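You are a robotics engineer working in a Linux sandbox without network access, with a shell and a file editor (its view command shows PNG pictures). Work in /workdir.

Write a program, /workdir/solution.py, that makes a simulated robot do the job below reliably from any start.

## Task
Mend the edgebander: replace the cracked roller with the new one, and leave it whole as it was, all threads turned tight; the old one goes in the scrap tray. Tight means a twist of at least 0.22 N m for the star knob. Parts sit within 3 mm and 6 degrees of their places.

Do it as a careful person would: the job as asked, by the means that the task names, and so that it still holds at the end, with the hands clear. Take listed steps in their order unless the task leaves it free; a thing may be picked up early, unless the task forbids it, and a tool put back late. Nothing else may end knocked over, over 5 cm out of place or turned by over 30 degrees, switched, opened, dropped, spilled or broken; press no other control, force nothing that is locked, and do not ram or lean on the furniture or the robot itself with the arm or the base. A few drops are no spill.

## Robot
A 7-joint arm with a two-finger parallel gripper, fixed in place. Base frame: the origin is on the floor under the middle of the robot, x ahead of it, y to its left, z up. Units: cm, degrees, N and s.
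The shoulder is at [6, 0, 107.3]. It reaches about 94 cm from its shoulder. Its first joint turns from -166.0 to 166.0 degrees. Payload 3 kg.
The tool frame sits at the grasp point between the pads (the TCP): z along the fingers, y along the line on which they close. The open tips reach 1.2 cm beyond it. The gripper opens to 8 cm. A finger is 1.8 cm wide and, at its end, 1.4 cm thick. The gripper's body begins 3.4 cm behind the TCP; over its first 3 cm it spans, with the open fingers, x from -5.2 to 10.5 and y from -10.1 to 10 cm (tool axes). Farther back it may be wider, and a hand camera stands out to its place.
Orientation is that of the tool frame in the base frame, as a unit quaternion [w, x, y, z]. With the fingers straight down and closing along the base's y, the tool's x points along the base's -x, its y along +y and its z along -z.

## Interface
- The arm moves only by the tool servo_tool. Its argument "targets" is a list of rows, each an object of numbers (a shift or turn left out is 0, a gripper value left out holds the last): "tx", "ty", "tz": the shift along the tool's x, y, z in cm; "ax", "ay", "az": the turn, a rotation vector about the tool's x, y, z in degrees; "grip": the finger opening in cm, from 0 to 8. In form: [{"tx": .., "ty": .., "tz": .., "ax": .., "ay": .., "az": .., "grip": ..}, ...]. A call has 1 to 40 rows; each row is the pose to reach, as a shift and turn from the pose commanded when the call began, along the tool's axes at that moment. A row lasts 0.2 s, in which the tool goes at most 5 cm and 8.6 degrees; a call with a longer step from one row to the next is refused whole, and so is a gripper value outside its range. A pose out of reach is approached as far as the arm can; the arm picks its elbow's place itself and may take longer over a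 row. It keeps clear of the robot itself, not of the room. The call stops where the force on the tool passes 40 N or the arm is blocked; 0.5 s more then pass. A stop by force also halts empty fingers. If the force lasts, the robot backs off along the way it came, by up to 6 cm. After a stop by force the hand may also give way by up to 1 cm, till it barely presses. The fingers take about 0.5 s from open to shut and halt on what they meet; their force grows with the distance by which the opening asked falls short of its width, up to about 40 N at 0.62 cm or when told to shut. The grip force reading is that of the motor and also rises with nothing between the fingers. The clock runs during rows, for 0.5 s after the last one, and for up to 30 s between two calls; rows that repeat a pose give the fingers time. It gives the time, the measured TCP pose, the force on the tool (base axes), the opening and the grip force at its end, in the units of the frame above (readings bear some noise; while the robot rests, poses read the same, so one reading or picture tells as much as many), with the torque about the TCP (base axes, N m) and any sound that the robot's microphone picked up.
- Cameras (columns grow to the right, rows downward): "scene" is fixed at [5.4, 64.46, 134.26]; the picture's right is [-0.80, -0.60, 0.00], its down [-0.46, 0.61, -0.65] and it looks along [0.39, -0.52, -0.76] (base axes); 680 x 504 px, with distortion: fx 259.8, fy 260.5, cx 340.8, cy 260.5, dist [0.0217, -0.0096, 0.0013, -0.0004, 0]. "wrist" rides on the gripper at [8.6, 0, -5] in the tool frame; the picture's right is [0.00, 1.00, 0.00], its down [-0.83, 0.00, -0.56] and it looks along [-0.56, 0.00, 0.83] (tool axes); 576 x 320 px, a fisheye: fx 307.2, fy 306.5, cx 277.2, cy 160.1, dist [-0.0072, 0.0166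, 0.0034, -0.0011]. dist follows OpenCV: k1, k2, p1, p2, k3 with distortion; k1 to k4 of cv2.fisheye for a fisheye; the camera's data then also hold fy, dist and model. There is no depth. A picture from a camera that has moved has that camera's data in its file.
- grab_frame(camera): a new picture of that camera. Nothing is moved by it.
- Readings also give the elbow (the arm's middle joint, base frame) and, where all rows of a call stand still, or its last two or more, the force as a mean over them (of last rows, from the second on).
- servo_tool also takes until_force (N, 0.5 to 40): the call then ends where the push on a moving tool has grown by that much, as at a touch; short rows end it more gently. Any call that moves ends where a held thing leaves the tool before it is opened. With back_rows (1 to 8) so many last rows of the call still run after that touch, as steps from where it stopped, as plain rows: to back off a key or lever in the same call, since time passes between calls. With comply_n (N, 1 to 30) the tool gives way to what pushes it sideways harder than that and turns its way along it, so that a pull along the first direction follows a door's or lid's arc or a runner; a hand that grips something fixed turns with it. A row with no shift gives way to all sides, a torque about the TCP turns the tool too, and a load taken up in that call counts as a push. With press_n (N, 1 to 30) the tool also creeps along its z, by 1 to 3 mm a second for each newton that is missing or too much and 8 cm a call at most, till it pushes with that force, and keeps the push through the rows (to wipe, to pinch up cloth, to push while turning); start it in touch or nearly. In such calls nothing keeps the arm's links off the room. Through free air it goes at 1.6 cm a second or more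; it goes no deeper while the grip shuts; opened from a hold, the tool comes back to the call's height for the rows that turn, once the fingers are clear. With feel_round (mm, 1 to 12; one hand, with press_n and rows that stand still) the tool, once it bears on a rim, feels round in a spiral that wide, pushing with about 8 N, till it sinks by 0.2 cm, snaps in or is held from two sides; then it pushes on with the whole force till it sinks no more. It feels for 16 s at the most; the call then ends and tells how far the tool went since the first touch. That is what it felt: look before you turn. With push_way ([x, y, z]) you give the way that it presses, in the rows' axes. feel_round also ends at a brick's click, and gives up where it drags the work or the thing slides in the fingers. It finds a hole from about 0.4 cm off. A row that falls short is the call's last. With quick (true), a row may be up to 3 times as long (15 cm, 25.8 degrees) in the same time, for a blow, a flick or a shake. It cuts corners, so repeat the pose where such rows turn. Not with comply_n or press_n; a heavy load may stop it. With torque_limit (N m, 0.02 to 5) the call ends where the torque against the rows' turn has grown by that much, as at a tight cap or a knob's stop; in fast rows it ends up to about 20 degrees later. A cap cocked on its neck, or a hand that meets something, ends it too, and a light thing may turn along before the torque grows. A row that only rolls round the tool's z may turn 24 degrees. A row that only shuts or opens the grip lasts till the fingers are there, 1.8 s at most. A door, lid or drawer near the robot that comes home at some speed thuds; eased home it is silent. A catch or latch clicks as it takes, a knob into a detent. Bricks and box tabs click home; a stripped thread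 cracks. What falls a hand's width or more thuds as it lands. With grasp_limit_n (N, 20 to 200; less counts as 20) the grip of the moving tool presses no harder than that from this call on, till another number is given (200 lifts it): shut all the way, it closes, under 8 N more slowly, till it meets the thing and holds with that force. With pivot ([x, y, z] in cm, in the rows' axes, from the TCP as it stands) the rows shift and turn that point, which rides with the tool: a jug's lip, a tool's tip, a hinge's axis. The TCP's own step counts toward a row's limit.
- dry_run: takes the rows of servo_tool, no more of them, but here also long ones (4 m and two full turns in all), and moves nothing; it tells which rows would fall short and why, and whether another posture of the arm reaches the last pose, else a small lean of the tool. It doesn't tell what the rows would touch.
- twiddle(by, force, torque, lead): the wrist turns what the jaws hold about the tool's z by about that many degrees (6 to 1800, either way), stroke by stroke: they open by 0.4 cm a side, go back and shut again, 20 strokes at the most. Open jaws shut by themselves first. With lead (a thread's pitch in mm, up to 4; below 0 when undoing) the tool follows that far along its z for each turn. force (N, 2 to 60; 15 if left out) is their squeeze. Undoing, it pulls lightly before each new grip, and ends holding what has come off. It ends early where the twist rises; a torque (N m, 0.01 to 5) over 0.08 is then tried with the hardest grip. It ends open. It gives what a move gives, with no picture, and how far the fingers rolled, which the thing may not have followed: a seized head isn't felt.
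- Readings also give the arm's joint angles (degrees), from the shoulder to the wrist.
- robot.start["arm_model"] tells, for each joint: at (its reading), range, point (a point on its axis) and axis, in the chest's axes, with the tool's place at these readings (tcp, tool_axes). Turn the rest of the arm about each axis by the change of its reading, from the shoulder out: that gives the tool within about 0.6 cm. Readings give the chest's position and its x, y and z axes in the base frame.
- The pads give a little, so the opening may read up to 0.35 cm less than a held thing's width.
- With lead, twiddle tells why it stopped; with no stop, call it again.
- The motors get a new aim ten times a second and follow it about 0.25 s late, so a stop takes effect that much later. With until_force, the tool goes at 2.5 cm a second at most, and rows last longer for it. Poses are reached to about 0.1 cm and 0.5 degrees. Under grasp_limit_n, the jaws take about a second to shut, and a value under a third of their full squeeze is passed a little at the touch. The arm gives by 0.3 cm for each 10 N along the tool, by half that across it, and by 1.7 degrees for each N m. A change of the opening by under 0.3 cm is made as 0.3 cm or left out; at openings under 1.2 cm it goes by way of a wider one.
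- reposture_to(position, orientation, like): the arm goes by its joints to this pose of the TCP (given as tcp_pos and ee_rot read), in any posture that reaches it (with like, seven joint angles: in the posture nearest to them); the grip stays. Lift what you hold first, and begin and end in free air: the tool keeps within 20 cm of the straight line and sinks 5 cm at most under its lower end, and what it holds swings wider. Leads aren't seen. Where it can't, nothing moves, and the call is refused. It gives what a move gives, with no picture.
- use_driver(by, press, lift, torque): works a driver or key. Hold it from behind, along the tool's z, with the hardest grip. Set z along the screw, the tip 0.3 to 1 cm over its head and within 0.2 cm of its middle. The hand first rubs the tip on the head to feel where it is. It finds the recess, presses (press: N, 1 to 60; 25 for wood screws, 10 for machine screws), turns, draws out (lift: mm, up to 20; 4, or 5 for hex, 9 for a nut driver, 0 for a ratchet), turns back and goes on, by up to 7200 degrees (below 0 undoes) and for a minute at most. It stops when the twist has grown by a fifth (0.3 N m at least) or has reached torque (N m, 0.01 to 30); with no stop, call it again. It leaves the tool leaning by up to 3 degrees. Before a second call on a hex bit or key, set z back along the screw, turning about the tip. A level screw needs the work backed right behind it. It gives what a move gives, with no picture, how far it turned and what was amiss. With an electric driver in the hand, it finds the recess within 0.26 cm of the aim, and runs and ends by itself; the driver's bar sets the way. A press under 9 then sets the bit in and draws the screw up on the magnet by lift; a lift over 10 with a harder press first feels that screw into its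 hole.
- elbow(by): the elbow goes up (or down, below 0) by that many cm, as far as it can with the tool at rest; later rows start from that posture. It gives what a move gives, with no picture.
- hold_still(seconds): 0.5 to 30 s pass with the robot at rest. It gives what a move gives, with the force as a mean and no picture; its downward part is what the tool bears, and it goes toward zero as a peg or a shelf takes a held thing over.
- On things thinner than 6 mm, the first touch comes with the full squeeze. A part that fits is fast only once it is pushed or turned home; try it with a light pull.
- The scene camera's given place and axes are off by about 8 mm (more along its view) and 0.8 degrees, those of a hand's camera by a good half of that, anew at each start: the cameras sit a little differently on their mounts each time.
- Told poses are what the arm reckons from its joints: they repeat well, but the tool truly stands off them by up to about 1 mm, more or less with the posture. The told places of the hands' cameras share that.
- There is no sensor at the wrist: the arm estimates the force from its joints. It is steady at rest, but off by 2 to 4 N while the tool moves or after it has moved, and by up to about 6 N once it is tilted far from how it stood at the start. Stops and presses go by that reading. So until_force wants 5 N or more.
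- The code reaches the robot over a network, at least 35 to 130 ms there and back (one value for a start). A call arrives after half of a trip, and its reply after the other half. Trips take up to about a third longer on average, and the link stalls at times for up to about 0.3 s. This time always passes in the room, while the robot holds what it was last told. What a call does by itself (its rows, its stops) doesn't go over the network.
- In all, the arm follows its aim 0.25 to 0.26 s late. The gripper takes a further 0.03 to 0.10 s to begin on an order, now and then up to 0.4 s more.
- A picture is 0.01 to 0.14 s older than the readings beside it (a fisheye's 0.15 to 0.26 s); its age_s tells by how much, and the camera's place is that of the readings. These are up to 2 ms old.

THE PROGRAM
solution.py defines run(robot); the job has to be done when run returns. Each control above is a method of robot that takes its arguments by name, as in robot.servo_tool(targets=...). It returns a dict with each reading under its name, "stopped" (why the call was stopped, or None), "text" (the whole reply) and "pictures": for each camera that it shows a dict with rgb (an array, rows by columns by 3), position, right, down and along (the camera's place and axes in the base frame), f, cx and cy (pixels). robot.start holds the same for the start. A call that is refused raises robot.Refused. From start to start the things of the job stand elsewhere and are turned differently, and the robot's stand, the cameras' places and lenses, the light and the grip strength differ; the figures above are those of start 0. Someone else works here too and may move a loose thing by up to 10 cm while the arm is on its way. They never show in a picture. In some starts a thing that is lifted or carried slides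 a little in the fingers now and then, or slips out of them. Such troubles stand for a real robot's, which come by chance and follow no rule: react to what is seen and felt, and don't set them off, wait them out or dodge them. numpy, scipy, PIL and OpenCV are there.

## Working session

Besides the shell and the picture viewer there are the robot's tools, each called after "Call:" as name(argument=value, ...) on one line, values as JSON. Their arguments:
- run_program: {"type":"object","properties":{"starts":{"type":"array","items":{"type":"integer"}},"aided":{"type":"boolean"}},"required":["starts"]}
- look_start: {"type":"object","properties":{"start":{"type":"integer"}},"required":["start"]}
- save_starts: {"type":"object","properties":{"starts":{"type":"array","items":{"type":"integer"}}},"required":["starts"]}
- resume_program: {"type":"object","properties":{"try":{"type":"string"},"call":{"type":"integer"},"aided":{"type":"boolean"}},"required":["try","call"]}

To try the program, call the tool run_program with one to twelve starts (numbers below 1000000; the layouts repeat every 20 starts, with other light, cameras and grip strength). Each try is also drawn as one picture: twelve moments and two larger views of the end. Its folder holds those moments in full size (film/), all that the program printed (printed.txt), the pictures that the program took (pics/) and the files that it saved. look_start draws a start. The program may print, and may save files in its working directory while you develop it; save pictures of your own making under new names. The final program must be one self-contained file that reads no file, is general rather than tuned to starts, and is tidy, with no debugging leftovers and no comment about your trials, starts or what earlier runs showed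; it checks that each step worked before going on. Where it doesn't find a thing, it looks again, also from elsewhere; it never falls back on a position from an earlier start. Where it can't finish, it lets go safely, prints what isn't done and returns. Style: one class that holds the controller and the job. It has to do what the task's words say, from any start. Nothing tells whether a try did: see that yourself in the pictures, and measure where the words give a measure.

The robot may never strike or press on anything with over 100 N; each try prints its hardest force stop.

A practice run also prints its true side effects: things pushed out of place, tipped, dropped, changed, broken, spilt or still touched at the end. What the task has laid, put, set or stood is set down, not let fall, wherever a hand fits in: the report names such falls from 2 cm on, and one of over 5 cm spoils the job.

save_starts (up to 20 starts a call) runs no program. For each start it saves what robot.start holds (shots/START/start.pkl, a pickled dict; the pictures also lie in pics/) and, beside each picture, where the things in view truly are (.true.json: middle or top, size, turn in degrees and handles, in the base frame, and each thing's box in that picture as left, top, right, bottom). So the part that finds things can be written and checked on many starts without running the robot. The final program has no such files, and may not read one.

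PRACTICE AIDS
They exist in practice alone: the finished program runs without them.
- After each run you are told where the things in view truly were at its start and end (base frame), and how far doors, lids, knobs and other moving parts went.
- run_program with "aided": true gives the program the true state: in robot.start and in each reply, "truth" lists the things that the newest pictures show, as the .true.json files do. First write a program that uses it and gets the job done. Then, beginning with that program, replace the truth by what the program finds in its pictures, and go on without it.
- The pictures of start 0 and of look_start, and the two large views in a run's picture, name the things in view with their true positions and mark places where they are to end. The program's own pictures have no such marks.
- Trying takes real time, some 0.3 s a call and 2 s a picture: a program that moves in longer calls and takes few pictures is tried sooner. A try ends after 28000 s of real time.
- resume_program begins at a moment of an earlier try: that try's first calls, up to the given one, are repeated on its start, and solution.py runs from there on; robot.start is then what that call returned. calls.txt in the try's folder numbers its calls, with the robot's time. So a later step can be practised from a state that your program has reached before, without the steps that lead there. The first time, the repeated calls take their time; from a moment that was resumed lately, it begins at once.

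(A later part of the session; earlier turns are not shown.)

View /tmp/last849832.png

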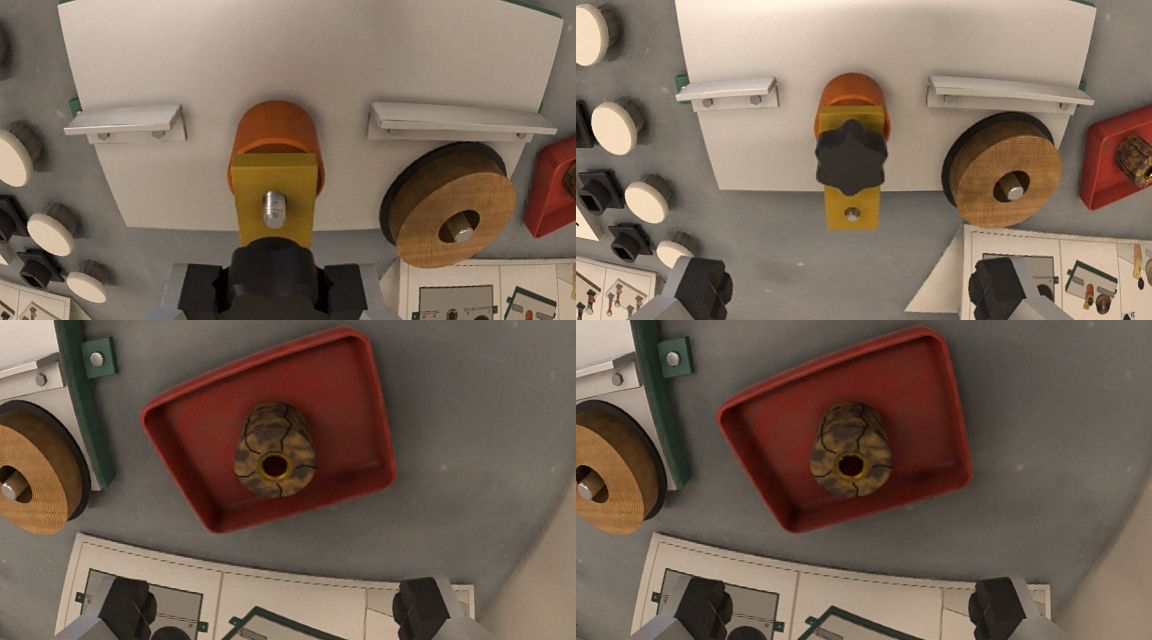

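Call:
run_program(starts=[303706,414817,525928,636039,747140,858251,969362,170473,281584,392695,503708,614819])

```text
start 303706: the program ran to its end; ended at 735 s after 271 calls; force stops 0; side effects: none; picture: runs/113_start303706/film.png
truly, at the start (base frame, cm): roller middle [23.1, 58.7, 76.1], turned -168.0 degrees; bridge bar middle [43.9, 42.5, 81.6], turned -45.0 degrees; star knob middle [42.1, 40.7, 83.2], turned -45.0 degrees; cracked roller middle [42.1, 40.7, 78.9], turned -45.0 degrees; scrap top [14.1, 69.3, 74.4], turned -45.0 degrees; screw foot middle [51.8, 21.0, 75.6], turned -45.0 degrees; screw foot middle [57.8, 27.0, 75.6], turned -45.0 degrees
truly, at the end (base frame, cm): roller middle [42.1, 40.8, 78.9], turned -169.0 degrees; bridge bar middle [43.9, 42.5, 81.6], turned -45.0 degrees; star knob middle [42.1, 40.7, 83.2], turned 44.0 degrees; cracked roller middle [14.1, 69.4, 76.5], turned -45.0 degrees; scrap top [14.1, 69.3, 74.4], turned -45.0 degrees; scrap tray middle [14.1, 69.3, 75.4], turned -45.0 degrees; edgebander leaflet middle [36.8, 76.4, 87.3], turned -50.0 degrees
Setback in the step 'screw the star knob tight': the star knob is no longer where it was.
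The edgebander is mended.

start 414817: the program ran to its end; ended at 708 s after 246 calls; force stops 0; side effects: none; picture: runs/113_start414817/film.png
truly, at the start (base frame, cm): roller middle [16.9, 44.4, 76.1], turned -51.0 degrees; bridge bar middle [43.9, 35.4, 81.6], turned -45.0 degrees; star knob middle [42.1, 33.7, 83.2], turned -45.0 degrees; cracked roller middle [42.1, 33.7, 78.9], turned -45.0 degrees; scrap top [14.1, 62.2, 74.4], turned -45.0 degrees; scrap tray middle [14.1, 62.2, 75.4], turned -45.0 degrees
truly, at the end (base frame, cm): roller middle [42.1, 33.6, 78.9], turned -52.0 degrees; bridge bar middle [43.9, 35.5, 81.6], turned -45.0 degrees; star knob middle [42.1, 33.7, 83.2], turned 65.0 degrees; cracked roller middle [14.1, 62.2, 76.5], turned -45.0 degrees; scrap top [14.2, 62.3, 74.4], turned -45.0 degrees; scrap tray middle [14.2, 62.3, 75.4], turned -45.0 degrees; edgebander leaflet middle [49.8, 71.5, 87.3], turned -36.0 degrees
Setback in the step 'fit the new roller': the new roller is no longer where it was.
The edgebander is mended.

start 525928: the program ran to its end; ended at 830 s after 314 calls; force stops 0; side effects: none; picture: runs/113_start525928/film.png
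truly, at the start (base frame, cm): roller middle [60.2, 17.1, 76.1], turned 44.0 degrees; bridge bar middle [66.1, -11.0, 81.6], turned -90.0 degrees; star knob middle [63.6, -11.0, 83.2], turned -90.0 degrees; cracked roller middle [63.6, -11.0, 78.9], turned -90.0 degrees; scrap top [64.0, 29.0, 74.4], turned -90.0 degrees; scrap tray middle [64.0, 29.0, 75.4], turned -90.0 degrees
truly, at the end (base frame, cm): roller middle [63.6, -11.0, 78.9], turned 44.0 degrees; bridge bar middle [66.1, -11.0, 81.6], turned -90.0 degrees; star knob middle [63.6, -11.0, 83.2], turned -35.0 degrees; cracked roller middle [63.8, 29.1, 76.5], turned -1.0 degrees; scrap top [64.0, 29.0, 74.4], turned -90.0 degrees; scrap tray middle [64.0, 29.0, 75.4], turned -90.0 degrees; edgebander leaflet middle [97.8, 19.1, 87.3], turned -84.0 degrees
Setback in the step 'take off the star knob': the hand did not get through (stopped in row 3: the force on the tool changed by as much as was asked; the commanded pose now lies on the row's line, as far along as the tool got).
Setback in the step 'let go': the hand did not get through (stopped in row 3: the force on the tool changed by as much as was asked; the commanded pose now lies on the row's line, as far along as the tool got).
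Setback in the step 'put the cracked roller in the scrap tray': the cracked roller slipped out of the fingers.
The edgebander is mended.

start 636039: the program ran to its end; ended at 733 s after 265 calls; force stops 0; side effects: none; picture: runs/113_start636039/film.png
truly, at the start (base frame, cm): roller middle [16.3, 44.8, 76.1], turned -88.0 degrees; bridge bar middle [40.4, 39.0, 81.6], turned -45.0 degrees; star knob middle [38.6, 37.2, 83.2], turned -45.0 degrees; cracked roller middle [38.6, 37.2, 78.9], turned -45.0 degrees; scrap top [20.9, 58.3, 74.4], turned -172.0 degrees; screw foot middle [48.3, 17.5, 75.6], turned -45.0 degrees; screw foot middle [54.3, 23.5, 75.6], turned -45.0 degrees; screw foot middle [60.3, 29.5, 75.6], turned -45.0 degrees; leg socket middle [54.2, 11.5, 75.7], turned -51.0 degrees; leg socket middle [60.2, 17.5, 75.7], turned -47.0 degrees; screw foot middle [66.3, 35.5, 75.6], turned -45.0 degrees; scrap tray middle [20.9, 58.3, 75.4], turned -172.0 degrees
truly, at the end (base frame, cm): roller middle [38.6, 37.2, 78.9], turned -88.0 degrees; bridge bar middle [40.4, 38.9, 81.6], turned -45.0 degrees; star knob middle [38.6, 37.2, 83.2], turned 49.0 degrees; cracked roller middle [21.0, 58.2, 76.5], turned -44.0 degrees; scrap top [20.9, 58.3, 74.4], turned -172.0 degrees; scrap tray middle [20.9, 58.3, 75.4], turned -172.0 degrees; edgebander leaflet middle [44.8, 69.3, 87.3], turned -37.0 degrees
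Setback in the step 'screw the star knob tight': the star knob is no longer where it was.
The edgebander is mended.

start 747140: the program ran to its end; ended at 677 s after 243 calls; force stops 0; side effects: none; picture: runs/113_start747140/film.png
truly, at the start (base frame, cm): roller middle [14.8, 56.3, 76.1], turned -36.0 degrees; bridge bar middle [40.4, 46.0, 81.6], turned -45.0 degrees; star knob middle [38.6, 44.3, 83.2], turned -45.0 degrees; cracked roller middle [38.6, 44.3, 78.9], turned -45.0 degrees; scrap top [21.0, 65.1, 74.4], turned 125.0 degrees; screw foot middle [48.3, 24.5, 75.6], turned -45.0 degrees; screw foot middle [54.3, 30.5, 75.6], turned -45.0 degrees; leg socket middle [54.2, 18.6, 75.7], turned -51.0 degrees; leg socket middle [60.2, 24.6, 75.7], turned -47.0 degrees; screw foot middle [60.3, 36.6, 75.6], turned -45.0 degrees; leg socket middle [66.3, 30.6, 75.7], turned -43.0 degrees; screw foot middle [66.3, 42.6, 75.6], turned -45.0 degrees; leg socket middle [72.3, 36.6, 75.7], turned -39.0 degrees
truly, at the end (base frame, cm): roller middle [38.6, 44.2, 78.9], turned -41.0 degrees; bridge bar middle [40.3, 46.0, 81.6], turned -45.0 degrees; star knob middle [38.6, 44.3, 83.2], turned 72.0 degrees; cracked roller middle [20.9, 65.2, 76.5], turned -45.0 degrees; scrap top [21.0, 65.1, 74.4], turned 125.0 degrees; scrap tray middle [21.0, 65.1, 75.4], turned 125.0 degrees; edgebander leaflet middle [48.4, 73.8, 87.3], turned -27.0 degrees
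Setback in the step 'fit the new roller': the new roller is no longer where it was.
The edgebander is mended.

start 858251: the program ran to its end; ended at 718 s after 232 calls; force stops 0; side effects: none; picture: runs/113_start858251/film.png
truly, at the start (base frame, cm): roller middle [-0.5, 56.4, 76.1], turned 128.0 degrees; bridge bar middle [33.3, 39.0, 81.6], turned -45.0 degrees; star knob middle [31.5, 37.2, 83.2], turned -45.0 degrees; cracked roller middle [31.5, 37.2, 78.9], turned -45.0 degrees; scrap top [3.5, 65.8, 74.4], turned -45.0 degrees; scrap tray middle [3.5, 65.8, 75.4], turned -45.0 degrees
truly, at the end (base frame, cm): roller middle [31.5, 37.2, 78.9], turned 127.0 degrees; bridge bar middle [33.3, 39.0, 81.6], turned -45.0 degrees; star knob middle [31.5, 37.2, 83.2], turned 74.0 degrees; cracked roller middle [3.5, 65.8, 76.5], turned -45.0 degrees; scrap top [3.5, 65.8, 74.4], turned -45.0 degrees; scrap tray middle [3.5, 65.8, 75.4], turned -45.0 degrees; edgebander leaflet middle [41.2, 70.5, 87.3], turned -62.0 degrees
The edgebander is mended.

start 969362: the program ran to its end; ended at 682 s after 229 calls; force stops 0; side effects: none; picture: runs/113_start969362/film.png
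truly, at the start (base frame, cm): roller middle [26.0, 51.9, 76.1], turned 153.0 degrees; bridge bar middle [47.4, 39.0, 81.6], turned -45.0 degrees; star knob middle [45.7, 37.2, 83.2], turned -45.0 degrees; cracked roller middle [45.7, 37.2, 78.9], turned -45.0 degrees; scrap top [17.7, 65.8, 74.4], turned -45.0 degrees; screw foot middle [55.4, 17.5, 75.6], turned -45.0 degrees; screw foot middle [61.4, 23.5, 75.6], turned -45.0 degrees; leg socket middle [61.3, 11.5, 75.7], turned -51.0 degrees; screw foot middle [67.4, 29.5, 75.6], turned -45.0 degrees; leg socket middle [67.3, 17.5, 75.7], turned -47.0 degrees
truly, at the end (base frame, cm): roller middle [45.7, 37.2, 78.9], turned 152.0 degrees; bridge bar middle [47.4, 38.9, 81.6], turned -45.0 degrees; star knob middle [45.7, 37.2, 83.2], turned 72.0 degrees; cracked roller middle [17.7, 65.7, 76.5], turned -45.0 degrees; scrap top [17.7, 65.8, 74.4], turned -45.0 degrees; scrap tray middle [17.7, 65.8, 75.4], turned -45.0 degrees; edgebander leaflet middle [59.2, 61.2, 87.3], turned -56.0 degrees
The edgebander is mended.

start 170473: the program ran to its end; ended at 675 s after 224 calls; force stops 0; side effects: none; picture: runs/113_start170473/film.png
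truly, at the start (base frame, cm): roller middle [19.9, 46.4, 76.1], turned 120.0 degrees; bridge bar middle [47.4, 39.0, 81.6], turned -45.0 degrees; star knob middle [45.7, 37.2, 83.2], turned -45.0 degrees; cracked roller middle [45.7, 37.2, 78.9], turned -45.0 degrees; scrap top [17.7, 65.8, 74.4], turned -45.0 degrees
truly, at the end (base frame, cm): roller middle [45.6, 37.2, 78.9], turned 121.0 degrees; bridge bar middle [47.4, 38.9, 81.6], turned -45.0 degrees; star knob middle [45.7, 37.2, 83.2], turned 133.0 degrees; cracked roller middle [17.6, 65.8, 76.5], turned -45.0 degrees; scrap top [17.7, 65.8, 74.4], turned -45.0 degrees; scrap tray middle [17.7, 65.8, 75.4], turned -45.0 degrees; edgebander leaflet middle [55.2, 67.8, 87.3], turned -39.0 degrees
The edgebander is mended.

start 281584: the program ran to its end; ended at 698 s after 228 calls; force stops 0; side effects: none; picture: runs/113_start281584/film.png
truly, at the start (base frame, cm): roller middle [53.2, -29.0, 76.1], turned 127.0 degrees; bridge bar middle [35.4, -43.9, 81.6], turned -135.0 degrees; star knob middle [33.7, -42.1, 83.2], turned -135.0 degrees; cracked roller middle [33.7, -42.1, 78.9], turned -135.0 degrees; scrap top [62.2, -14.1, 74.4], turned -135.0 degrees; screw foot middle [13.9, -51.8, 75.6], turned -135.0 degrees; screw foot middle [19.9, -57.8, 75.6], turned -135.0 degrees; screw foot middle [26.0, -63.9, 75.6], turned -135.0 degrees
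truly, at the end (base frame, cm): roller middle [33.6, -42.2, 78.9], turned 127.0 degrees; bridge bar middle [35.4, -43.9, 81.6], turned -135.0 degrees; star knob middle [33.7, -42.1, 83.2], turned -16.0 degrees; cracked roller middle [62.2, -14.2, 76.5], turned -136.0 degrees; scrap top [62.2, -14.1, 74.4], turned -135.0 degrees; scrap tray middle [62.2, -14.1, 75.4], turned -135.0 degrees; edgebander leaflet middle [73.8, -46.5, 87.3], turned -116.0 degrees
The edgebander is mended.

start 392695: the program ran to its end; ended at 662 s after 224 calls; force stops 0; side effects: none; picture: runs/113_start392695/film.png
truly, at the start (base frame, cm): roller middle [13.6, 53.7, 76.1], turned 152.0 degrees; bridge bar middle [43.9, 42.5, 81.6], turned -45.0 degrees; star knob middle [42.1, 40.7, 83.2], turned -45.0 degrees; cracked roller middle [42.1, 40.7, 78.9], turned -45.0 degrees; scrap top [25.4, 60.7, 74.4], turned 10.0 degrees; scrap tray middle [25.4, 60.7, 75.4], turned 10.0 degrees
truly, at the end (base frame, cm): roller middle [42.1, 40.7, 78.9], turned 152.0 degrees; bridge bar middle [43.9, 42.5, 81.6], turned -45.0 degrees; star knob middle [42.1, 40.7, 83.2], turned 71.0 degrees; cracked roller middle [25.4, 60.8, 76.5], turned -45.0 degrees; scrap top [25.4, 60.8, 74.4], turned 10.0 degrees; scrap tray middle [25.4, 60.8, 75.4], turned 10.0 degrees; edgebander leaflet middle [50.3, 72.0, 87.3], turned -29.0 degrees
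The edgebander is mended.

start 503708: the program ran to its end; ended at 680 s after 225 calls; force stops 0; side effects: none; picture: runs/113_start503708/film.png
truly, at the start (base frame, cm): roller middle [60.2, 17.1, 76.1], turned 44.0 degrees; bridge bar middle [66.1, -11.0, 81.6], turned -90.0 degrees; star knob middle [63.6, -11.0, 83.2], turned -90.0 degrees; cracked roller middle [63.6, -11.0, 78.9], turned -90.0 degrees; scrap top [64.0, 29.0, 74.4], turned -90.0 degrees; scrap tray middle [64.0, 29.0, 75.4], turned -90.0 degrees
truly, at the end (base frame, cm): roller middle [63.6, -11.0, 78.9], turned 45.0 degrees; bridge bar middle [66.1, -11.1, 81.6], turned -90.0 degrees; star knob middle [63.6, -11.0, 83.2], turned 27.0 degrees; cracked roller middle [64.0, 29.1, 76.5], turned -90.0 degrees; scrap top [64.0, 29.0, 74.4], turned -90.0 degrees; scrap tray middle [64.0, 29.0, 75.4], turned -90.0 degrees; edgebander leaflet middle [97.8, 19.1, 87.3], turned -84.0 degrees
The edgebander is mended.

start 614819: the program ran to its end; ended at 689 s after 223 calls; force stops 0; side effects: none; picture: runs/113_start614819/film.png
truly, at the start (base frame, cm): roller middle [16.3, 44.8, 76.1], turned -88.0 degrees; bridge bar middle [40.4, 39.0, 81.6], turned -45.0 degrees; star knob middle [38.6, 37.2, 83.2], turned -45.0 degrees; cracked roller middle [38.6, 37.2, 78.9], turned -45.0 degrees; scrap top [20.9, 58.3, 74.4], turned -172.0 degrees; screw foot middle [54.3, 23.5, 75.6], turned -45.0 degrees; edgebander leaflet middle [44.8, 69.3, 87.3], turned -37.0 degrees; screw foot middle [48.3, 17.5, 75.6], turned -45.0 degrees; screw foot middle [60.3, 29.5, 75.6], turned -45.0 degrees; scrap tray middle [20.9, 58.3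, 75.4], turned -172.0 degrees; screw foot middle [66.3, 35.5, 75.6], turned -45.0 degrees
truly, at the end (base frame, cm): roller middle [38.6, 37.2, 78.9], turned -88.0 degrees; bridge bar middle [40.3, 39.0, 81.6], turned -45.0 degrees; star knob middle [38.6, 37.2, 83.2], turned 72.0 degrees; cracked roller middle [20.9, 58.3, 76.5], turned -45.0 degrees; scrap top [20.9, 58.3, 74.4], turned -172.0 degrees; scrap tray middle [20.9, 58.3, 75.4], turned -172.0 degrees; edgebander leaflet middle [44.8, 69.3, 87.3], turned -37.0 degrees
The edgebander is mended.
```

```bash
cd /workdir && wc -l solution.py && grep -nE "^class |^def |^import|^from" solution.py && grep -niE "truth|open\(|imwrite|\.save\(|pickle|debug|TODO|trial|start [0-9]|earlier run" solution.py; grep -c "print(" solution.py; python3 -m pyflakes solution.py 2>&1 | head
```

```text
1297 solution.py
7:from contextlib import suppress
8:from itertools import product
9:from types import SimpleNamespace
11:import cv2
12:import numpy as np
13:from scipy.optimize import least_squares
14:from scipy.spatial.transform import Rotation
21:def pose(position=(0, 0, 0), turn=(0, 0, 0)):
29:def level(x=0.0, y=0.0, z=0.0, yaw=0.0):
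33:def pitched(angle):
37:def raised(place, height):
41:def spun(place, yaw):
46:def plumbed(place):
52:def inverse(matrix):
56:def carry(matrix, points):
60:def turn_of(matrix):
64:def yaw_of(matrix):
68:def tilt_of(matrix):
72:def azimuth_of(matrix):
76:def apart(first, second):
80:def as_rows(steps):
84:def wrap(angle, period=360.0):
88:def unit(vectors):
92:def box(xs, ys, zs, radius=0.0):
107:def cylinder(centre, radius, zs, lobe=0.0):
117:def distance_to(solids, points):
133:def rim_points(shapes):
138:def clearance(place, shapes, solids):
145:def silhouette(shapes, eye):
236:def fingers(opening):
244:def heading_of(tool):
249:def lean_of(name, place):
254:def axial(hold):
259:def width_in(name, hold):
266:def on_a_slant(name, place):
271:def on_end(name, place):
276:def righted(place):
281:def pinches(place):
288:def entry_of(name):
295:def ramp(values, zero, one):
299:def make_view(picture):
328:def to_pixels(view, points):
343:def project(view, points):
347:def on_plane(view, pixels, z):
356:def in_picture(view, pixels, margin=0.0):
361:def sample(image, pixels):
373:def in_sight(view, points, solids, margin=0.1):
384:def find_edges(view, place, shapes, colour, solids, reach):
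424:def softened(misfits, scale):
429:def fit_outlines(views, place, outlines, freedom, reaches, axes=None, mount_freedom=np.zeros(6)):
475:def cover(view, solids):
485:def blobs(mask, least):
492:def spot_machine(view, plate_z):
524:def guesses(view, thing, supports, hidden):
560:class Setback(Exception):
564:class OutOfReach(Setback):
568:class Mender:
1296:def run(robot):
599:            self.open(THINGS[name].width)   # the jaws may have closed on the spindle instead
639:    def open(self, opening):
653:            self.open(before)
702:            self.open(opening)
812:        self.open(0)
1114:        self.open(self.reading["opening"] + 1.2)
1263:            self.open(self.reading["opening"] + 1.5)
3
python3.13: No module named pyflakes
```

View /workdir/runs/113_start525928/film.png

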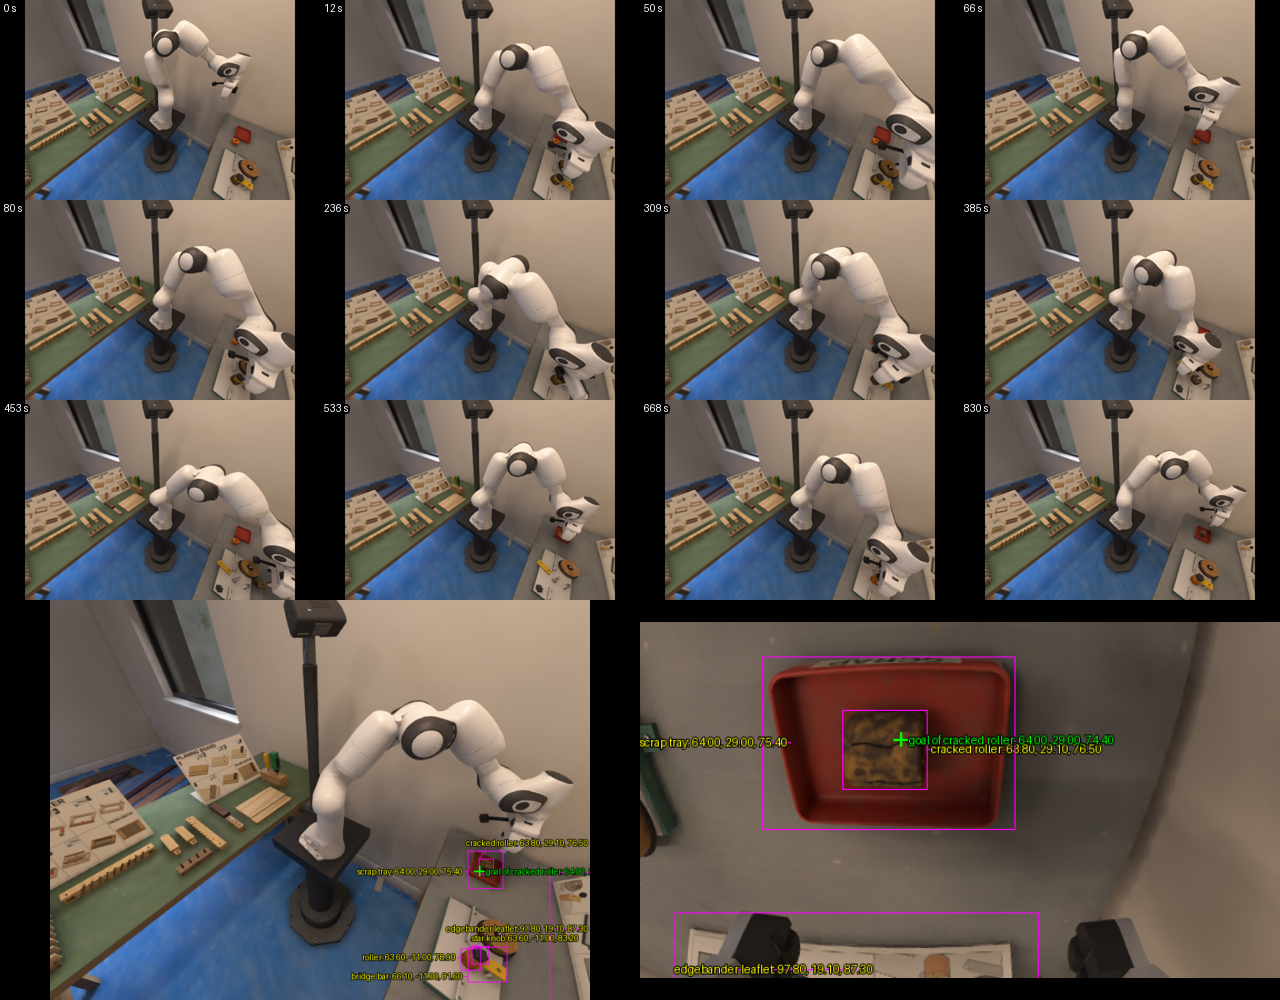

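```bash
cd /workdir && cat runs/113_start525928/calls.txt | awk '{printf "%s %s %s | ", $1,$2,$4} NR%6==0{print ""}' | cut -c1-200; ls runs/113_start525928/pics | grep png | tr '\n' ' '
```

```text
1 0.1 grab_frame | 2 4.3 servo_tool | 3 5.7 servo_tool | 4 5.8 grab_frame | 5 7.3 servo_tool | 6 8.7 servo_tool | 
7 8.8 grab_frame | 8 10.3 servo_tool | 9 12.3 servo_tool | 10 12.4 grab_frame | 11 16.3 servo_tool | 12 16.4 grab_frame | 
13 20.3 servo_tool | 14 20.4 grab_frame | 15 24.3 servo_tool | 16 24.4 grab_frame | 17 28.3 servo_tool | 18 29.4 servo_tool | 
19 29.5 grab_frame | 20 31.8 servo_tool | 21 33.0 servo_tool | 22 41.2 servo_tool | 23 44.4 servo_tool | 24 45.4 servo_tool | 
25 50.1 servo_tool | 26 51.3 servo_tool | 27 53.9 servo_tool | 28 54.1 grab_frame | 29 54.2 grab_frame | 30 55.7 servo_tool | 
31 58.5 servo_tool | 32 58.7 grab_frame | 33 60.1 servo_tool | 34 60.2 grab_frame | 35 64.2 servo_tool | 36 66.0 servo_tool | 
37 66.2 grab_frame | 38 66.3 grab_frame | 39 68.6 servo_tool | 40 71.5 servo_tool | 41 71.6 grab_frame | 42 73.1 servo_tool | 
43 73.2 grab_frame | 44 75.6 servo_tool | 45 79.7 servo_tool | 46 79.8 grab_frame | 47 80.0 dry_run | 48 81.0 servo_tool | 
49 83.0 servo_tool | 50 84.3 servo_tool | 51 84.4 grab_frame | 52 86.7 servo_tool | 53 86.8 grab_frame | 54 89.3 servo_tool | 
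55 90.4 servo_tool | 56 91.4 servo_tool | 57 93.2 servo_tool | 58 94.3 servo_tool | 59 160.3 twiddle | 60 162.1 servo_tool | 
61 236.2 twiddle | 62 242.6 servo_tool | 63 273.2 twiddle | 64 274.8 servo_tool | 65 276.0 servo_tool | 66 276.3 dry_run | 
67 277.7 servo_tool | 68 278.0 dry_run | 69 279.3 servo_tool | 70 280.5 servo_tool | 71 281.6 servo_tool | 72 283.0 servo_tool | 
73 284.8 servo_tool | 74 286.1 servo_tool | 75 287.2 servo_tool | 76 292.2 servo_tool | 77 297.3 servo_tool | 78 297.4 grab_frame | 
79 298.8 servo_tool | 80 298.9 grab_frame | 81 300.4 servo_tool | 82 300.5 grab_frame | 83 304.0 dry_run | 84 305.1 servo_tool | 
85 307.1 servo_tool | 86 308.6 servo_tool | 87 308.7 grab_frame | 88 310.8 servo_tool | 89 310.9 grab_frame | 90 313.6 servo_tool | 
91 315.5 servo_tool | 92 316.8 servo_tool | 93 317.8 servo_tool | 94 318.8 servo_tool | 95 327.9 twiddle | 96 329.4 servo_tool | 
97 330.6 servo_tool | 98 330.9 dry_run | 99 332.3 servo_tool | 100 337.3 servo_tool | 101 342.4 servo_tool | 102 346.1 servo_tool | 
103 349.3 servo_tool | 104 350.3 servo_tool | 105 351.8 servo_tool | 106 354.9 servo_tool | 107 355.9 servo_tool | 108 356.1 grab_frame | 
109 357.4 servo_tool | 110 359.2 servo_tool | 111 359.3 grab_frame | 112 359.6 dry_run | 113 359.7 grab_frame | 114 359.9 dry_run | 
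115 360.9 servo_tool | 116 362.1 servo_tool | 117 362.3 grab_frame | 118 364.6 servo_tool | 119 364.8 grab_frame | 120 367.5 servo_tool | 
121 369.3 servo_tool | 122 371.7 servo_tool | 123 372.0 dry_run | 124 373.4 servo_tool | 125 375.7 servo_tool | 126 379.4 servo_tool | 
127 382.6 servo_tool | 128 383.6 servo_tool | 129 385.1 servo_tool | 130 388.6 servo_tool | 131 389.6 servo_tool | 132 391.2 servo_tool | 
133 391.4 grab_frame | 134 395.2 servo_tool | 135 395.3 grab_frame | 136 399.5 servo_tool | 137 400.5 servo_tool | 138 400.6 grab_frame | 
139 400.9 grab_frame | 140 401.1 dry_run | 141 402.1 servo_tool | 142 403.6 servo_tool | 143 403.7 grab_frame | 144 405.8 servo_tool | 
145 405.9 grab_frame | 146 408.6 servo_tool | 147 409.6 servo_tool | 148 410.6 servo_tool | 149 411.8 servo_tool | 150 413.8 servo_tool | 
151 417.6 servo_tool | 152 419.0 servo_tool | 153 421.6 servo_tool | 154 422.6 servo_tool | 155 424.8 servo_tool | 156 426.4 servo_tool | 
157 429.2 servo_tool | 158 430.8 servo_tool | 159 430.9 grab_frame | 160 433.2 servo_tool | 161 436.0 servo_tool | 162 436.1 grab_frame | 
163 437.5 servo_tool | 164 437.6 grab_frame | 165 439.1 servo_tool | 166 439.2 grab_frame | 167 444.2 servo_tool | 168 446.3 servo_tool | 
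169 446.4 grab_frame | 170 447.9 servo_tool | 171 448.0 grab_frame | 172 450.9 servo_tool | 173 451.0 grab_frame | 174 451.7 dry_run | 
175 452.8 servo_tool | 176 455.2 servo_tool | 177 457.6 servo_tool | 178 460.0 servo_tool | 179 462.4 servo_tool | 180 462.6 grab_frame | 
181 464.9 servo_tool | 182 465.0 grab_frame | 183 467.8 servo_tool | 184 468.8 servo_tool | 185 469.8 servo_tool | 186 470.9 servo_tool | 
187 472.9 servo_tool | 188 474.3 servo_tool | 189 477.8 servo_tool | 190 480.2 servo_tool | 191 482.6 servo_tool | 192 485.1 servo_tool | 
193 487.2 servo_tool | 194 488.3 servo_tool | 195 490.7 servo_tool | 196 491.8 servo_tool | 197 491.9 grab_frame | 198 493.7 servo_tool | 
199 497.1 servo_tool | 200 498.1 servo_tool | 201 499.8 servo_tool | 202 503.1 servo_tool | 203 504.1 servo_tool | 204 505.1 servo_tool | 
205 505.2 grab_frame | 206 505.5 grab_frame | 207 506.8 servo_tool | 208 507.0 grab_frame | 209 508.5 servo_tool | 210 508.6 grab_frame | 
211 512.9 servo_tool | 212 513.0 grab_frame | 213 513.2 grab_frame | 214 513.4 dry_run | 215 514.5 servo_tool | 216 517.0 servo_tool | 
217 517.1 grab_frame | 218 519.3 servo_tool | 219 519.4 grab_frame | 220 522.1 servo_tool | 221 523.1 servo_tool | 222 524.1 servo_tool | 
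223 525.1 servo_tool | 224 527.0 servo_tool | 225 528.4 servo_tool | 226 533.2 servo_tool | 227 538.2 servo_tool | 228 538.4 grab_frame | 
229 539.9 servo_tool | 230 541.0 servo_tool | 231 542.0 servo_tool | 232 545.6 servo_tool | 233 548.1 servo_tool | 234 549.4 servo_tool | 
235 558.9 servo_tool | 236 560.2 servo_tool | 237 561.6 servo_tool | 238 563.3 servo_tool | 239 565.9 servo_tool | 240 566.9 servo_tool | 
241 567.0 grab_frame | 242 568.5 servo_tool | 243 568.6 grab_frame | 244 568.9 grab_frame | 245 569.1 dry_run | 246 570.1 servo_tool | 
247 571.8 servo_tool | 248 574.2 servo_tool | 249 574.4 grab_frame | 250 576.8 servo_tool | 251 576.9 grab_frame | 252 579.6 servo_tool | 
253 580.6 servo_tool | 254 581.7 servo_tool | 255 583.5 servo_tool | 256 584.7 servo_tool | 257 588.6 servo_tool | 258 590.8 servo_tool | 
259 590.9 grab_frame | 260 592.5 servo_tool | 261 593.5 servo_tool | 262 594.5 servo_tool | 263 598.4 servo_tool | 264 600.8 servo_tool | 
265 602.2 servo_tool | 266 603.9 servo_tool | 267 606.5 servo_tool | 268 607.5 servo_tool | 269 607.6 grab_frame | 270 609.5 servo_tool | 
271 610.8 servo_tool | 272 610.9 grab_frame | 273 611.1 dry_run | 274 612.1 servo_tool | 275 614.4 servo_tool | 276 614.5 grab_frame | 
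277 616.6 servo_tool | 278 616.7 grab_frame | 279 619.4 servo_tool | 280 620.4 servo_tool | 281 621.4 servo_tool | 282 622.5 servo_tool | 
283 624.3 servo_tool | 284 625.5 servo_tool | 285 629.3 servo_tool | 286 632.0 servo_tool | 287 632.1 grab_frame | 288 633.6 servo_tool | 
289 634.7 servo_tool | 290 635.7 servo_tool | 291 638.4 servo_tool | 292 639.9 servo_tool | 293 668.5 twiddle | 294 670.3 servo_tool | 
295 671.7 servo_tool | 296 672.7 servo_tool | 297 674.3 servo_tool | 298 738.6 twiddle | 299 740.4 servo_tool | 300 809.6 twiddle | 
301 813.4 servo_tool | 302 814.4 servo_tool | 303 816.2 servo_tool | 304 816.3 grab_frame | 305 820.4 servo_tool | 306 821.8 servo_tool | 
307 821.9 grab_frame | 308 823.1 servo_tool | 309 823.2 grab_frame | 310 824.5 servo_tool | 311 824.6 grab_frame | 312 826.1 servo_tool | 
313 826.2 grab_frame | 314 830.2 servo_tool | 
000_scene.png 000_wrist.png 001_scene.png 005_wrist.png 008_wrist.png 012_wrist.png 014_wrist.png 017_wrist.png 019_wrist.png 023_wrist.png 034_wrist.png 035_scene.png 038_wrist.png 041_wrist.png 045_wrist.png 046_scene.png 050_wrist.png 052_wrist.png 056_wrist.png 061_wrist.png 064_wrist.png 094_wrist.png 096_wrist.png 098_wrist.png 104_wrist.png 106_wrist.png 127_wrist.png 130_wrist.png 132_wrist.png 136_wrist.png 139_wrist.png 154_wrist.png 156_wrist.png 159_wrist.png 160_wrist.png 164_wrist.png 167_wrist.png 182_wrist.png 185_wrist.png 187_wrist.png 189_wrist.png 192_wrist.png 194_wrist.png 196_wrist.png 204_wrist.png 206_wrist.png 222_wrist.png 231_wrist.png 232_wrist.png 234_wrist.png 236_wrist.png 238_wrist.png 239_wrist.png 243_wrist.png 245_wrist.png 255_wrist.png 269_wrist.png 271_wrist.png 272_wrist.png 277_wrist.png 279_wrist.png 287_wrist.png 298_wrist.png 301_wrist.png 305_wrist.png 307_wrist.png 317_wrist.png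 337_wrist.png 340_wrist.png 342_wrist.png 344_wrist.png 346_wrist.png 
```

```bash
cd /workdir && sed -n 556,900p solution.py
```

```text
# ---------------------------------------------------------------- the controller and the job

class Setback(Exception):
    """A step did not work out; it is begun afresh from what can be seen."""


class OutOfReach(Setback):
    """The arm went as far as it can and fell short."""


class Mender:
    """Moves the arm, keeps track of the things and does the job."""

    def __init__(self, robot):
        self.robot = robot
        self.reading = robot.start
        self.mount = np.eye(4)      # correction of the hand camera's told pose
        self.machine = None
        self.places = {}            # where the things were last seen
        self.held = None            # the name of the thing in the hand
        self.hold = None            # its pose in the tool's frame
        self.failed_grasps = []     # poses of the tool at which a grasp went wrong
        self.drags = []             # points towards which things have been drawn

    # ------------------------------------------------------------ moving

    @property
    def tool(self):
        turn = Rotation.from_quat(np.roll(self.reading["ee_rot"], -1))
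        return pose(self.reading["tcp_pos"], turn.as_rotvec(degrees=True))

    @property
    def held_place(self):
        return self.tool @ self.hold

    def work(self, control, **arguments):
        """Work one of the robot's controls and keep its readings; True if nothing stopped it."""
        self.reading = control(**arguments)
        if self.held and (self.reading["opening"] < 0.45 * width_in(self.held, self.hold)
                          or self.reading["finger_force"] < 2 or "left the tool" in (self.reading["stopped"] or "")):
            name, self.places[self.held] = self.held, self.held_place
            self.open(THINGS[name].width)   # the jaws may have closed on the spindle instead
            raise Setback(f"the {name} slipped out of the fingers")
        return not self.reading["stopped"]

    def rows(self, steps, **options):
        through = self.work(self.robot.servo_tool, targets=as_rows(steps), **options)
        if through and "out of reach" in self.reading["text"]:
            raise OutOfReach("the arm does not reach")
        return through

    def reaches(self, goal):
        """Whether the arm gets to a pose; which way round the wrist turns is left to `travel`."""
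        shift = inverse(self.tool) @ goal
        verdict = self.robot.dry_run(targets=as_rows([[*shift[:3, 3], *turn_of(shift)]]))["text"]
        return self.roll_at(goal)[1] > 15 and ("fall short" not in verdict or "joint 7" in verdict)

    def move(self, goal, speed, **options):
        """Take the tool straight to a pose, eased unless it feels its way; True if it got there."""
        shift = inverse(self.tool) @ goal
        way, turn = shift[:3, 3], turn_of(shift)
        count = int(min(max(np.linalg.norm(way) / speed, np.linalg.norm(turn) / 26) / 0.2 + 1, 39))
        shares = np.append(np.arange(1, count + 1) / count, 1)
        if "until_force" not in options:
            shares = shares ** 2 * (3 - 2 * shares)
        return self.rows(np.outer(shares, [*way, *turn]), **options)

    def go(self, goal, speed=14.0, **options):
        if not self.move(goal, speed, **options):
            raise Setback(f"the hand did not get through ({self.reading['stopped']})")

    def settle(self, goal):
        """Work off what is left between the tool and a pose that it has nearly reached."""
        for _ in range(3):
            if apart(self.tool, goal) > 0.04 or np.linalg.norm(turn_of(inverse(self.tool) @ goal)) > 0.4:
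                self.go(goal, 2.0)

    def feel(self, height, force=6.0, speed=0.75):
        """Creep up or down till something pushes back; True if it did."""
        return not self.move(raised(self.tool, height), speed, until_force=force)

    def open(self, opening):
        self.held = None
        if abs(opening - self.reading["opening"]) > 0.15:
            self.work(self.robot.servo_tool, targets=[{"grip": float(min(opening, 8))}])

    def shut(self, name):
        """Close the jaws on a thing, gently where they are to meet it."""
        width, before = width_in(name, inverse(self.tool) @ self.places[name]), self.reading["opening"]
        steps = np.arange(min(before - 0.35, width + 0.35), width - 0.8, -0.35)
        if not self.work(self.robot.servo_tool, targets=[{"grip": float(grip)} for grip in [*steps, 0]]):
            self.work(self.robot.servo_tool, targets=[{"grip": 0}])
        if on_a_slant(name, self.places[name]) and 0.6 < self.reading["opening"] < max(width - 0.65, 1.6):
            self.places[name] = righted(self.places[name])
        elif abs(self.reading["opening"] - width) > 0.65:
            self.open(before)
            raise Setback(f"the fingers missed the {name}")

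    def roll_at(self, tool):
        """Roughly what the last joint reads with the tool at a pose, and how far that is from its stops."""
        low, high = self.robot.start["arm_model"]["range"][-1]
        off_middle = wrap(azimuth_of(tool) - heading_of(tool) - (low + high) / 2)
        return (low + high) / 2 + off_middle, (high - low) / 2 - abs(off_middle)

    def solids(self, but=None):
        things = [(place, TRAY_WALLS if name == TRAY else THINGS[name].shapes)
                  for name, place in self.places.items() if name != but]
        return [(self.machine, [BENCH, NEXT_JOB, BASE, *FITTINGS]), *things]

    def room(self, tool, opening, but=None):
        return clearance(tool, PALM + fingers(opening), self.solids(but))

    def among_parts(self, tool):
        return self.machine is not None and tool[2, 3] < self.machine[2, 3] + OVERHEAD - 0.5

    def lifted_clear(self, tool):
        """A pose, raised as far as the hand and what it holds need to pass over everything."""
        if self.machine is None:
            return tool
        if not self.held:
            tool = raised(tool, max(self.machine[2, 3] + OVERHEAD - tool[2, 3], 0))
        while self.room(tool, self.reading["opening"]) < 1.0 or (
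                self.held and clearance(tool @ self.hold, THINGS[self.held].shapes, self.solids()) < 1.5):
            tool = raised(tool, 0.4)
        return tool

    def take_route(self, goal, opening):
        """Go up, across and down to a pose, turning the wrist the way that it can go."""
        start, speed = self.tool, 7.0 if self.held else 14.0
        rough = azimuth_of(goal) - azimuth_of(start) - self.roll_at(goal)[0] + self.reading["joint angles"][-1]
        swing = rough + wrap(heading_of(goal) - heading_of(start) - rough)
        way, lean = goal[:3, 3] - start[:3, 3], turn_of(inverse(spun(start, swing)) @ goal)

        def on_route(share):
            tool = pose(share * way) @ spun(start, share * swing) @ pose(turn=share * lean)
            return raised(tool, height - tool[2, 3])

        height = max(start[2, 3], goal[2, 3])
        effort = np.linalg.norm(way[:2]) + (abs(swing) + np.linalg.norm(lean)) / 10
        for share in np.linspace(0, 1, int(effort / 1.5) + 2):
            height = self.lifted_clear(on_route(share))[2, 3]
        if height > start[2, 3] + 0.15:
            self.go(on_route(0), speed / 2, **({"until_force": 15} if self.held or self.among_parts(start) else {}))
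        if opening is not None:
            self.open(opening)
        beyond = self.machine is not None and np.any((inverse(self.machine) @ goal)[:2, 3] > FREE_UP_TO + 2)
        guard = {"until_force": 10} if beyond else {}
        if effort > 0.3:
            for share in np.linspace(0, 1, int(abs(swing) / (150 if np.linalg.norm(lean) < 5 else 45)) + 2)[1:]:
                self.go(on_route(share), speed, **guard)
        if goal[2, 3] < height - 0.15:
            self.go(goal, speed / 2, **({"until_force": 10} if self.among_parts(goal) else {}))

    def cramped(self):
        """Whether the wrist has folded over backwards or a rolling joint is wound up close to its stop."""
        angles, stops = np.array(self.reading["joint angles"]), np.array(self.robot.start["arm_model"]["range"])[:, 1]
        return angles[5] < 0 or np.any((stops - np.abs(angles))[:5:2] < 12)

    def unwind(self):
        """Lift the hand, swing it up from the shoulder and go by the joints to the posture that the arm began in."""
        start, chest = self.robot.start, np.array(self.reading["chest position"])
        with suppress(OutOfReach):
            self.go(self.lifted_clear(self.tool), 2.5, until_force=15)
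        for _ in range(3):
            swing = 8 * unit(np.cross(self.tool[:3, 3] - chest, UP))
            with suppress(OutOfReach):
                self.go(pose(chest, swing) @ pose(-chest) @ self.tool, 2.5, until_force=10)
        if self.among_parts(raised(self.tool, -4)):
            raise Setback("the arm has no room to unwind")
        self.work(self.robot.reposture_to, position=start["tcp_pos"], orientation=start["ee_rot"],
                  like=start["joint angles"])

    def travel(self, goal, opening=None):
        """Take the route to a pose; an arm that gets cramped on the way is unwound and sets out again."""
        try:
            self.take_route(goal, opening)
            if self.among_parts(goal) or not self.cramped():
                return
        except OutOfReach:
            if not self.cramped():
                raise
        self.unwind()
        self.take_route(goal, opening)

    # ------------------------------------------------------------ seeing

    def look(self, camera="wrist"):
        picture = self.robot.grab_frame(camera=camera)["pictures"][camera]
        view = make_view(picture)
        if camera == "wrist":
            view.hand = [(self.tool, fingers(self.reading["opening"]))]
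            view.camera = view.camera @ self.mount
        if self.machine is not None:
            view.coil = cv2.dilate(cover(view, [(self.machine, COIL)]).astype(np.uint8), np.ones((5, 5)))
        return view

    def look_from(self, x, y, z, yaw=0.0):
        """A picture with the hand at a place in the machine's frame, or as near to it as it may go."""
        with suppress(OutOfReach):
            self.travel(self.machine @ level(*np.minimum((x, y), FREE_UP_TO), z, yaw) @ DOWN, 8.0)
        return self.look()

    def look_over(self, place, aside=0.0):
        x, y, z = (inverse(self.machine) @ place)[:3, 3]
        return self.look_from(x, y + aside, max(z + 8, OVERHEAD))

    def screens(self, place, but=None):
        """All that may hide a thing from the camera, in the thing's own frame."""
        held = [(self.held_place, THINGS[self.held].shapes)] if self.held else []
        return [(inverse(place) @ where, shapes) for where, shapes in self.solids(but) + held]

    def machine_outlines(self, *names):
        """The outlines of the plate and of the named parts in their seats."""
        return [(np.eye(4), [PLATE], "bright", self.screens(self.machine))] + [
            (THINGS[name].seat, THINGS[name].shapes, THINGS[name].colour, self.screens(self.machine, name))
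            for name in names]

    def set_machine(self, place):
        self.machine = place
        self.places = {name: place @ THINGS[name].seat for name in (OLD, BAR, KNOB)}

    def sight_machine(self):
        """Get the hand camera over the machine, looking around for it if need be."""
        plate_z = USUAL_BENCH_HEIGHT - BENCH_Z
        home = pose(self.robot.start["tcp_pos"]) @ DOWN
        for azimuth in (0, 35, -35, 70, -70):
            self.machine = None
            self.travel(level(yaw=azimuth) @ home, 8.0)
            for camera in ("scene", "wrist"):
                score, place = spot_machine(self.look(camera), plate_z)
                if score > 0.55:
                    self.travel(place @ level(-3, 0, 25) @ DOWN)
                    view = self.look()
                    score, place = spot_machine(view, plate_z)
                if score > 0.55:
                    self.set_machine(place)
                    place, _, match = fit_outlines([view], place, self.machine_outlines(BAR),
                                                   [2, 2, 0.5, 0, 0, 5], (20, 12, 6, 3))
                    if match > 0.35:
                        return self.set_machine(place)
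        raise Setback("the edgebander is nowhere to be seen")

    def survey(self):
        """Measure the machine's pose and the hand camera's mount together, the height by a touch."""
        self.mount = np.eye(4)
        self.sight_machine()
        views = [self.look_from(*place) for place in SURVEY_POSES]
        outlines = self.machine_outlines(BAR, KNOB)
        place, _, match = fit_outlines(views, self.machine, outlines, [1, 1, 2, 0, 0, 3], (20, 14, 8, 4),
                                       mount_freedom=[0.4, 0.4, 0, 0.6, 0.6, 0.6])
        if match < 0.5:
            raise Setback("the edgebander does not look as it should")
        touch = THINGS[KNOB].seat[2, 3] + THINGS[KNOB].half + TIP
        self.go(place @ level(z=touch + 3.6) @ DOWN)
        self.open(0)
        if not any(self.feel(-4, speed=0.55) for _ in range(2)):
            raise Setback("the fingers did not feel the star knob")
        place[2, 3] = self.tool[2, 3] - touch
        self.go(raised(self.tool, 2))
        place, self.mount, match = fit_outlines(views, place, outlines, [1, 1, 0, 0, 0, 3], (20, 14, 8, 4, 3, 2.5),
                                                mount_freedom=[0.4, 0.4, 0.6, 0.6, 0.6, 0.6])
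        if match < 0.5:
            raise Setback("the edgebander does not look as it should")
        self.set_machine(place)

    def spindle_lift(self, name, place):
        """How far above its seat a part sits on the spindle; None if it is not on the spindle."""
        if name == TRAY:
            return None
        shift = (inverse(self.machine) @ place)[:3, 3] - THINGS[name].seat[:3, 3]
        return shift[2] if np.linalg.norm(shift[:2]) < 0.6 and shift[2] > -0.6 else None

    def in_tray(self, point):
        return TRAY in self.places and bool(np.all(np.abs(carry(inverse(self.places[TRAY]), point)[:2]) < TRAY_INSIDE))

    def guess(self, name, view):
        """Likely poses of a loose thing in a view, best first."""
        def on_plate(point):
            return distance_to([(self.machine, [BASE])], np.append(point[:2], z - 1)) < 0

        def perched(point):
            return distance_to([(self.machine, [PERCH])], point) < 0

        def on_bench(point):
            ours = distance_to([(self.machine, [WORKPLACE])], point) < 0
            return ours and not on_plate(point) and (name == TRAY or not self.in_tray(point))

        z = self.machine[2, 3]
        supports = [(z + BENCH_Z, on_bench)]
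        if name != TRAY:
            supports += [(z, on_plate), (z + PERCH.zs[0], perched),
                         (z + BENCH_Z + THINGS[TRAY].half + TRAY_FLOOR, self.in_tray)]
        hidden = cover(view, view.hand) | (view.coil > 0)
        return [place for overlap, place in guesses(view, THINGS[name], supports, hidden) if overlap > 0.45]

    def measure(self, name, views, start, freedom=None):
        """Fit a thing to views, by default as it rests; gives how well it matches and its pose."""
        thing = THINGS[name]
        if freedom is None:
            yaw = 0 if thing.period == 0 and lean_of(name, start) < 5 else 10
            freedom = [1, 1, 0.03, 0, 0, yaw] if self.spindle_lift(name, start) is None else [0.04, 0.1, 0.4, 0, 0, yaw]
        outline = (np.eye(4), thing.shapes, thing.colour, self.screens(start, name))
        axes = level(yaw=heading_of(self.tool))
        place, _, match = fit_outlines(views, start, [outline], freedom, (14, 8, 4, 3), axes)
        return match, place

    def possible(self, name, place):
        """Whether a thing can be at a place: not in the middle of something else."""
        on_spindle = self.spindle_lift(name, place) is not None
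        return name == TRAY or on_spindle or distance_to(self.solids(name), place[:3, 3]) > 0.1

    def propped(self, place):
        """Whether the bar, seen at about this place, must be lying on or against something."""
        return self.spindle_lift(BAR, place) is None and (
            lean_of(BAR, place) > 20 or clearance(place, THINGS[BAR].shapes, self.solids(BAR)) < -0.25)

    def recognise(self, name, views, rough):
        """Find a thing in near views, lying, leaning or on the spindle, and note its pose; True if it is there."""
        def astray(place):
            return apart(place, rough) > 5

        def rank(fit):
            return 0.2 * astray(fit[1]) - fit[0]

        thing = THINGS[name]
        starts = [rough] + [place for view in views for place in sorted(self.guess(name, view), key=astray)[:6]]
        if name != TRAY:
            starts += [self.machine @ thing.seat @ level(z=lift, yaw=yaw)
                       for lift in np.arange(0, entry_of(name) + 0.4, 0.6)
                       for yaw in ((0, 20, 40) if name == KNOB else (0,))]
        fits = sorted((self.measure(name, views, start) for start in starts), key=rank)
        if rank(fits[0]) > -0.75 and name != TRAY:
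            leaning = [self.measure(name, views, place, ANY_WAY) for _, place in fits[:4]]
            fits += [(match - 0.15, place) for match, place in leaning]
        enough = 0.4 if name in (TRAY, BAR) else 0.55
        fits = [(match, place) for match, place in fits if match > enough and self.possible(name, place)]
        if fits:
            _, place = min(fits, key=rank)
            for _ in range(3 if name == BAR and self.propped(place) else 0):
                _, place = self.measure(name, views, place, ANY_WAY)
            self.places[name] = place
        return bool(fits)
```

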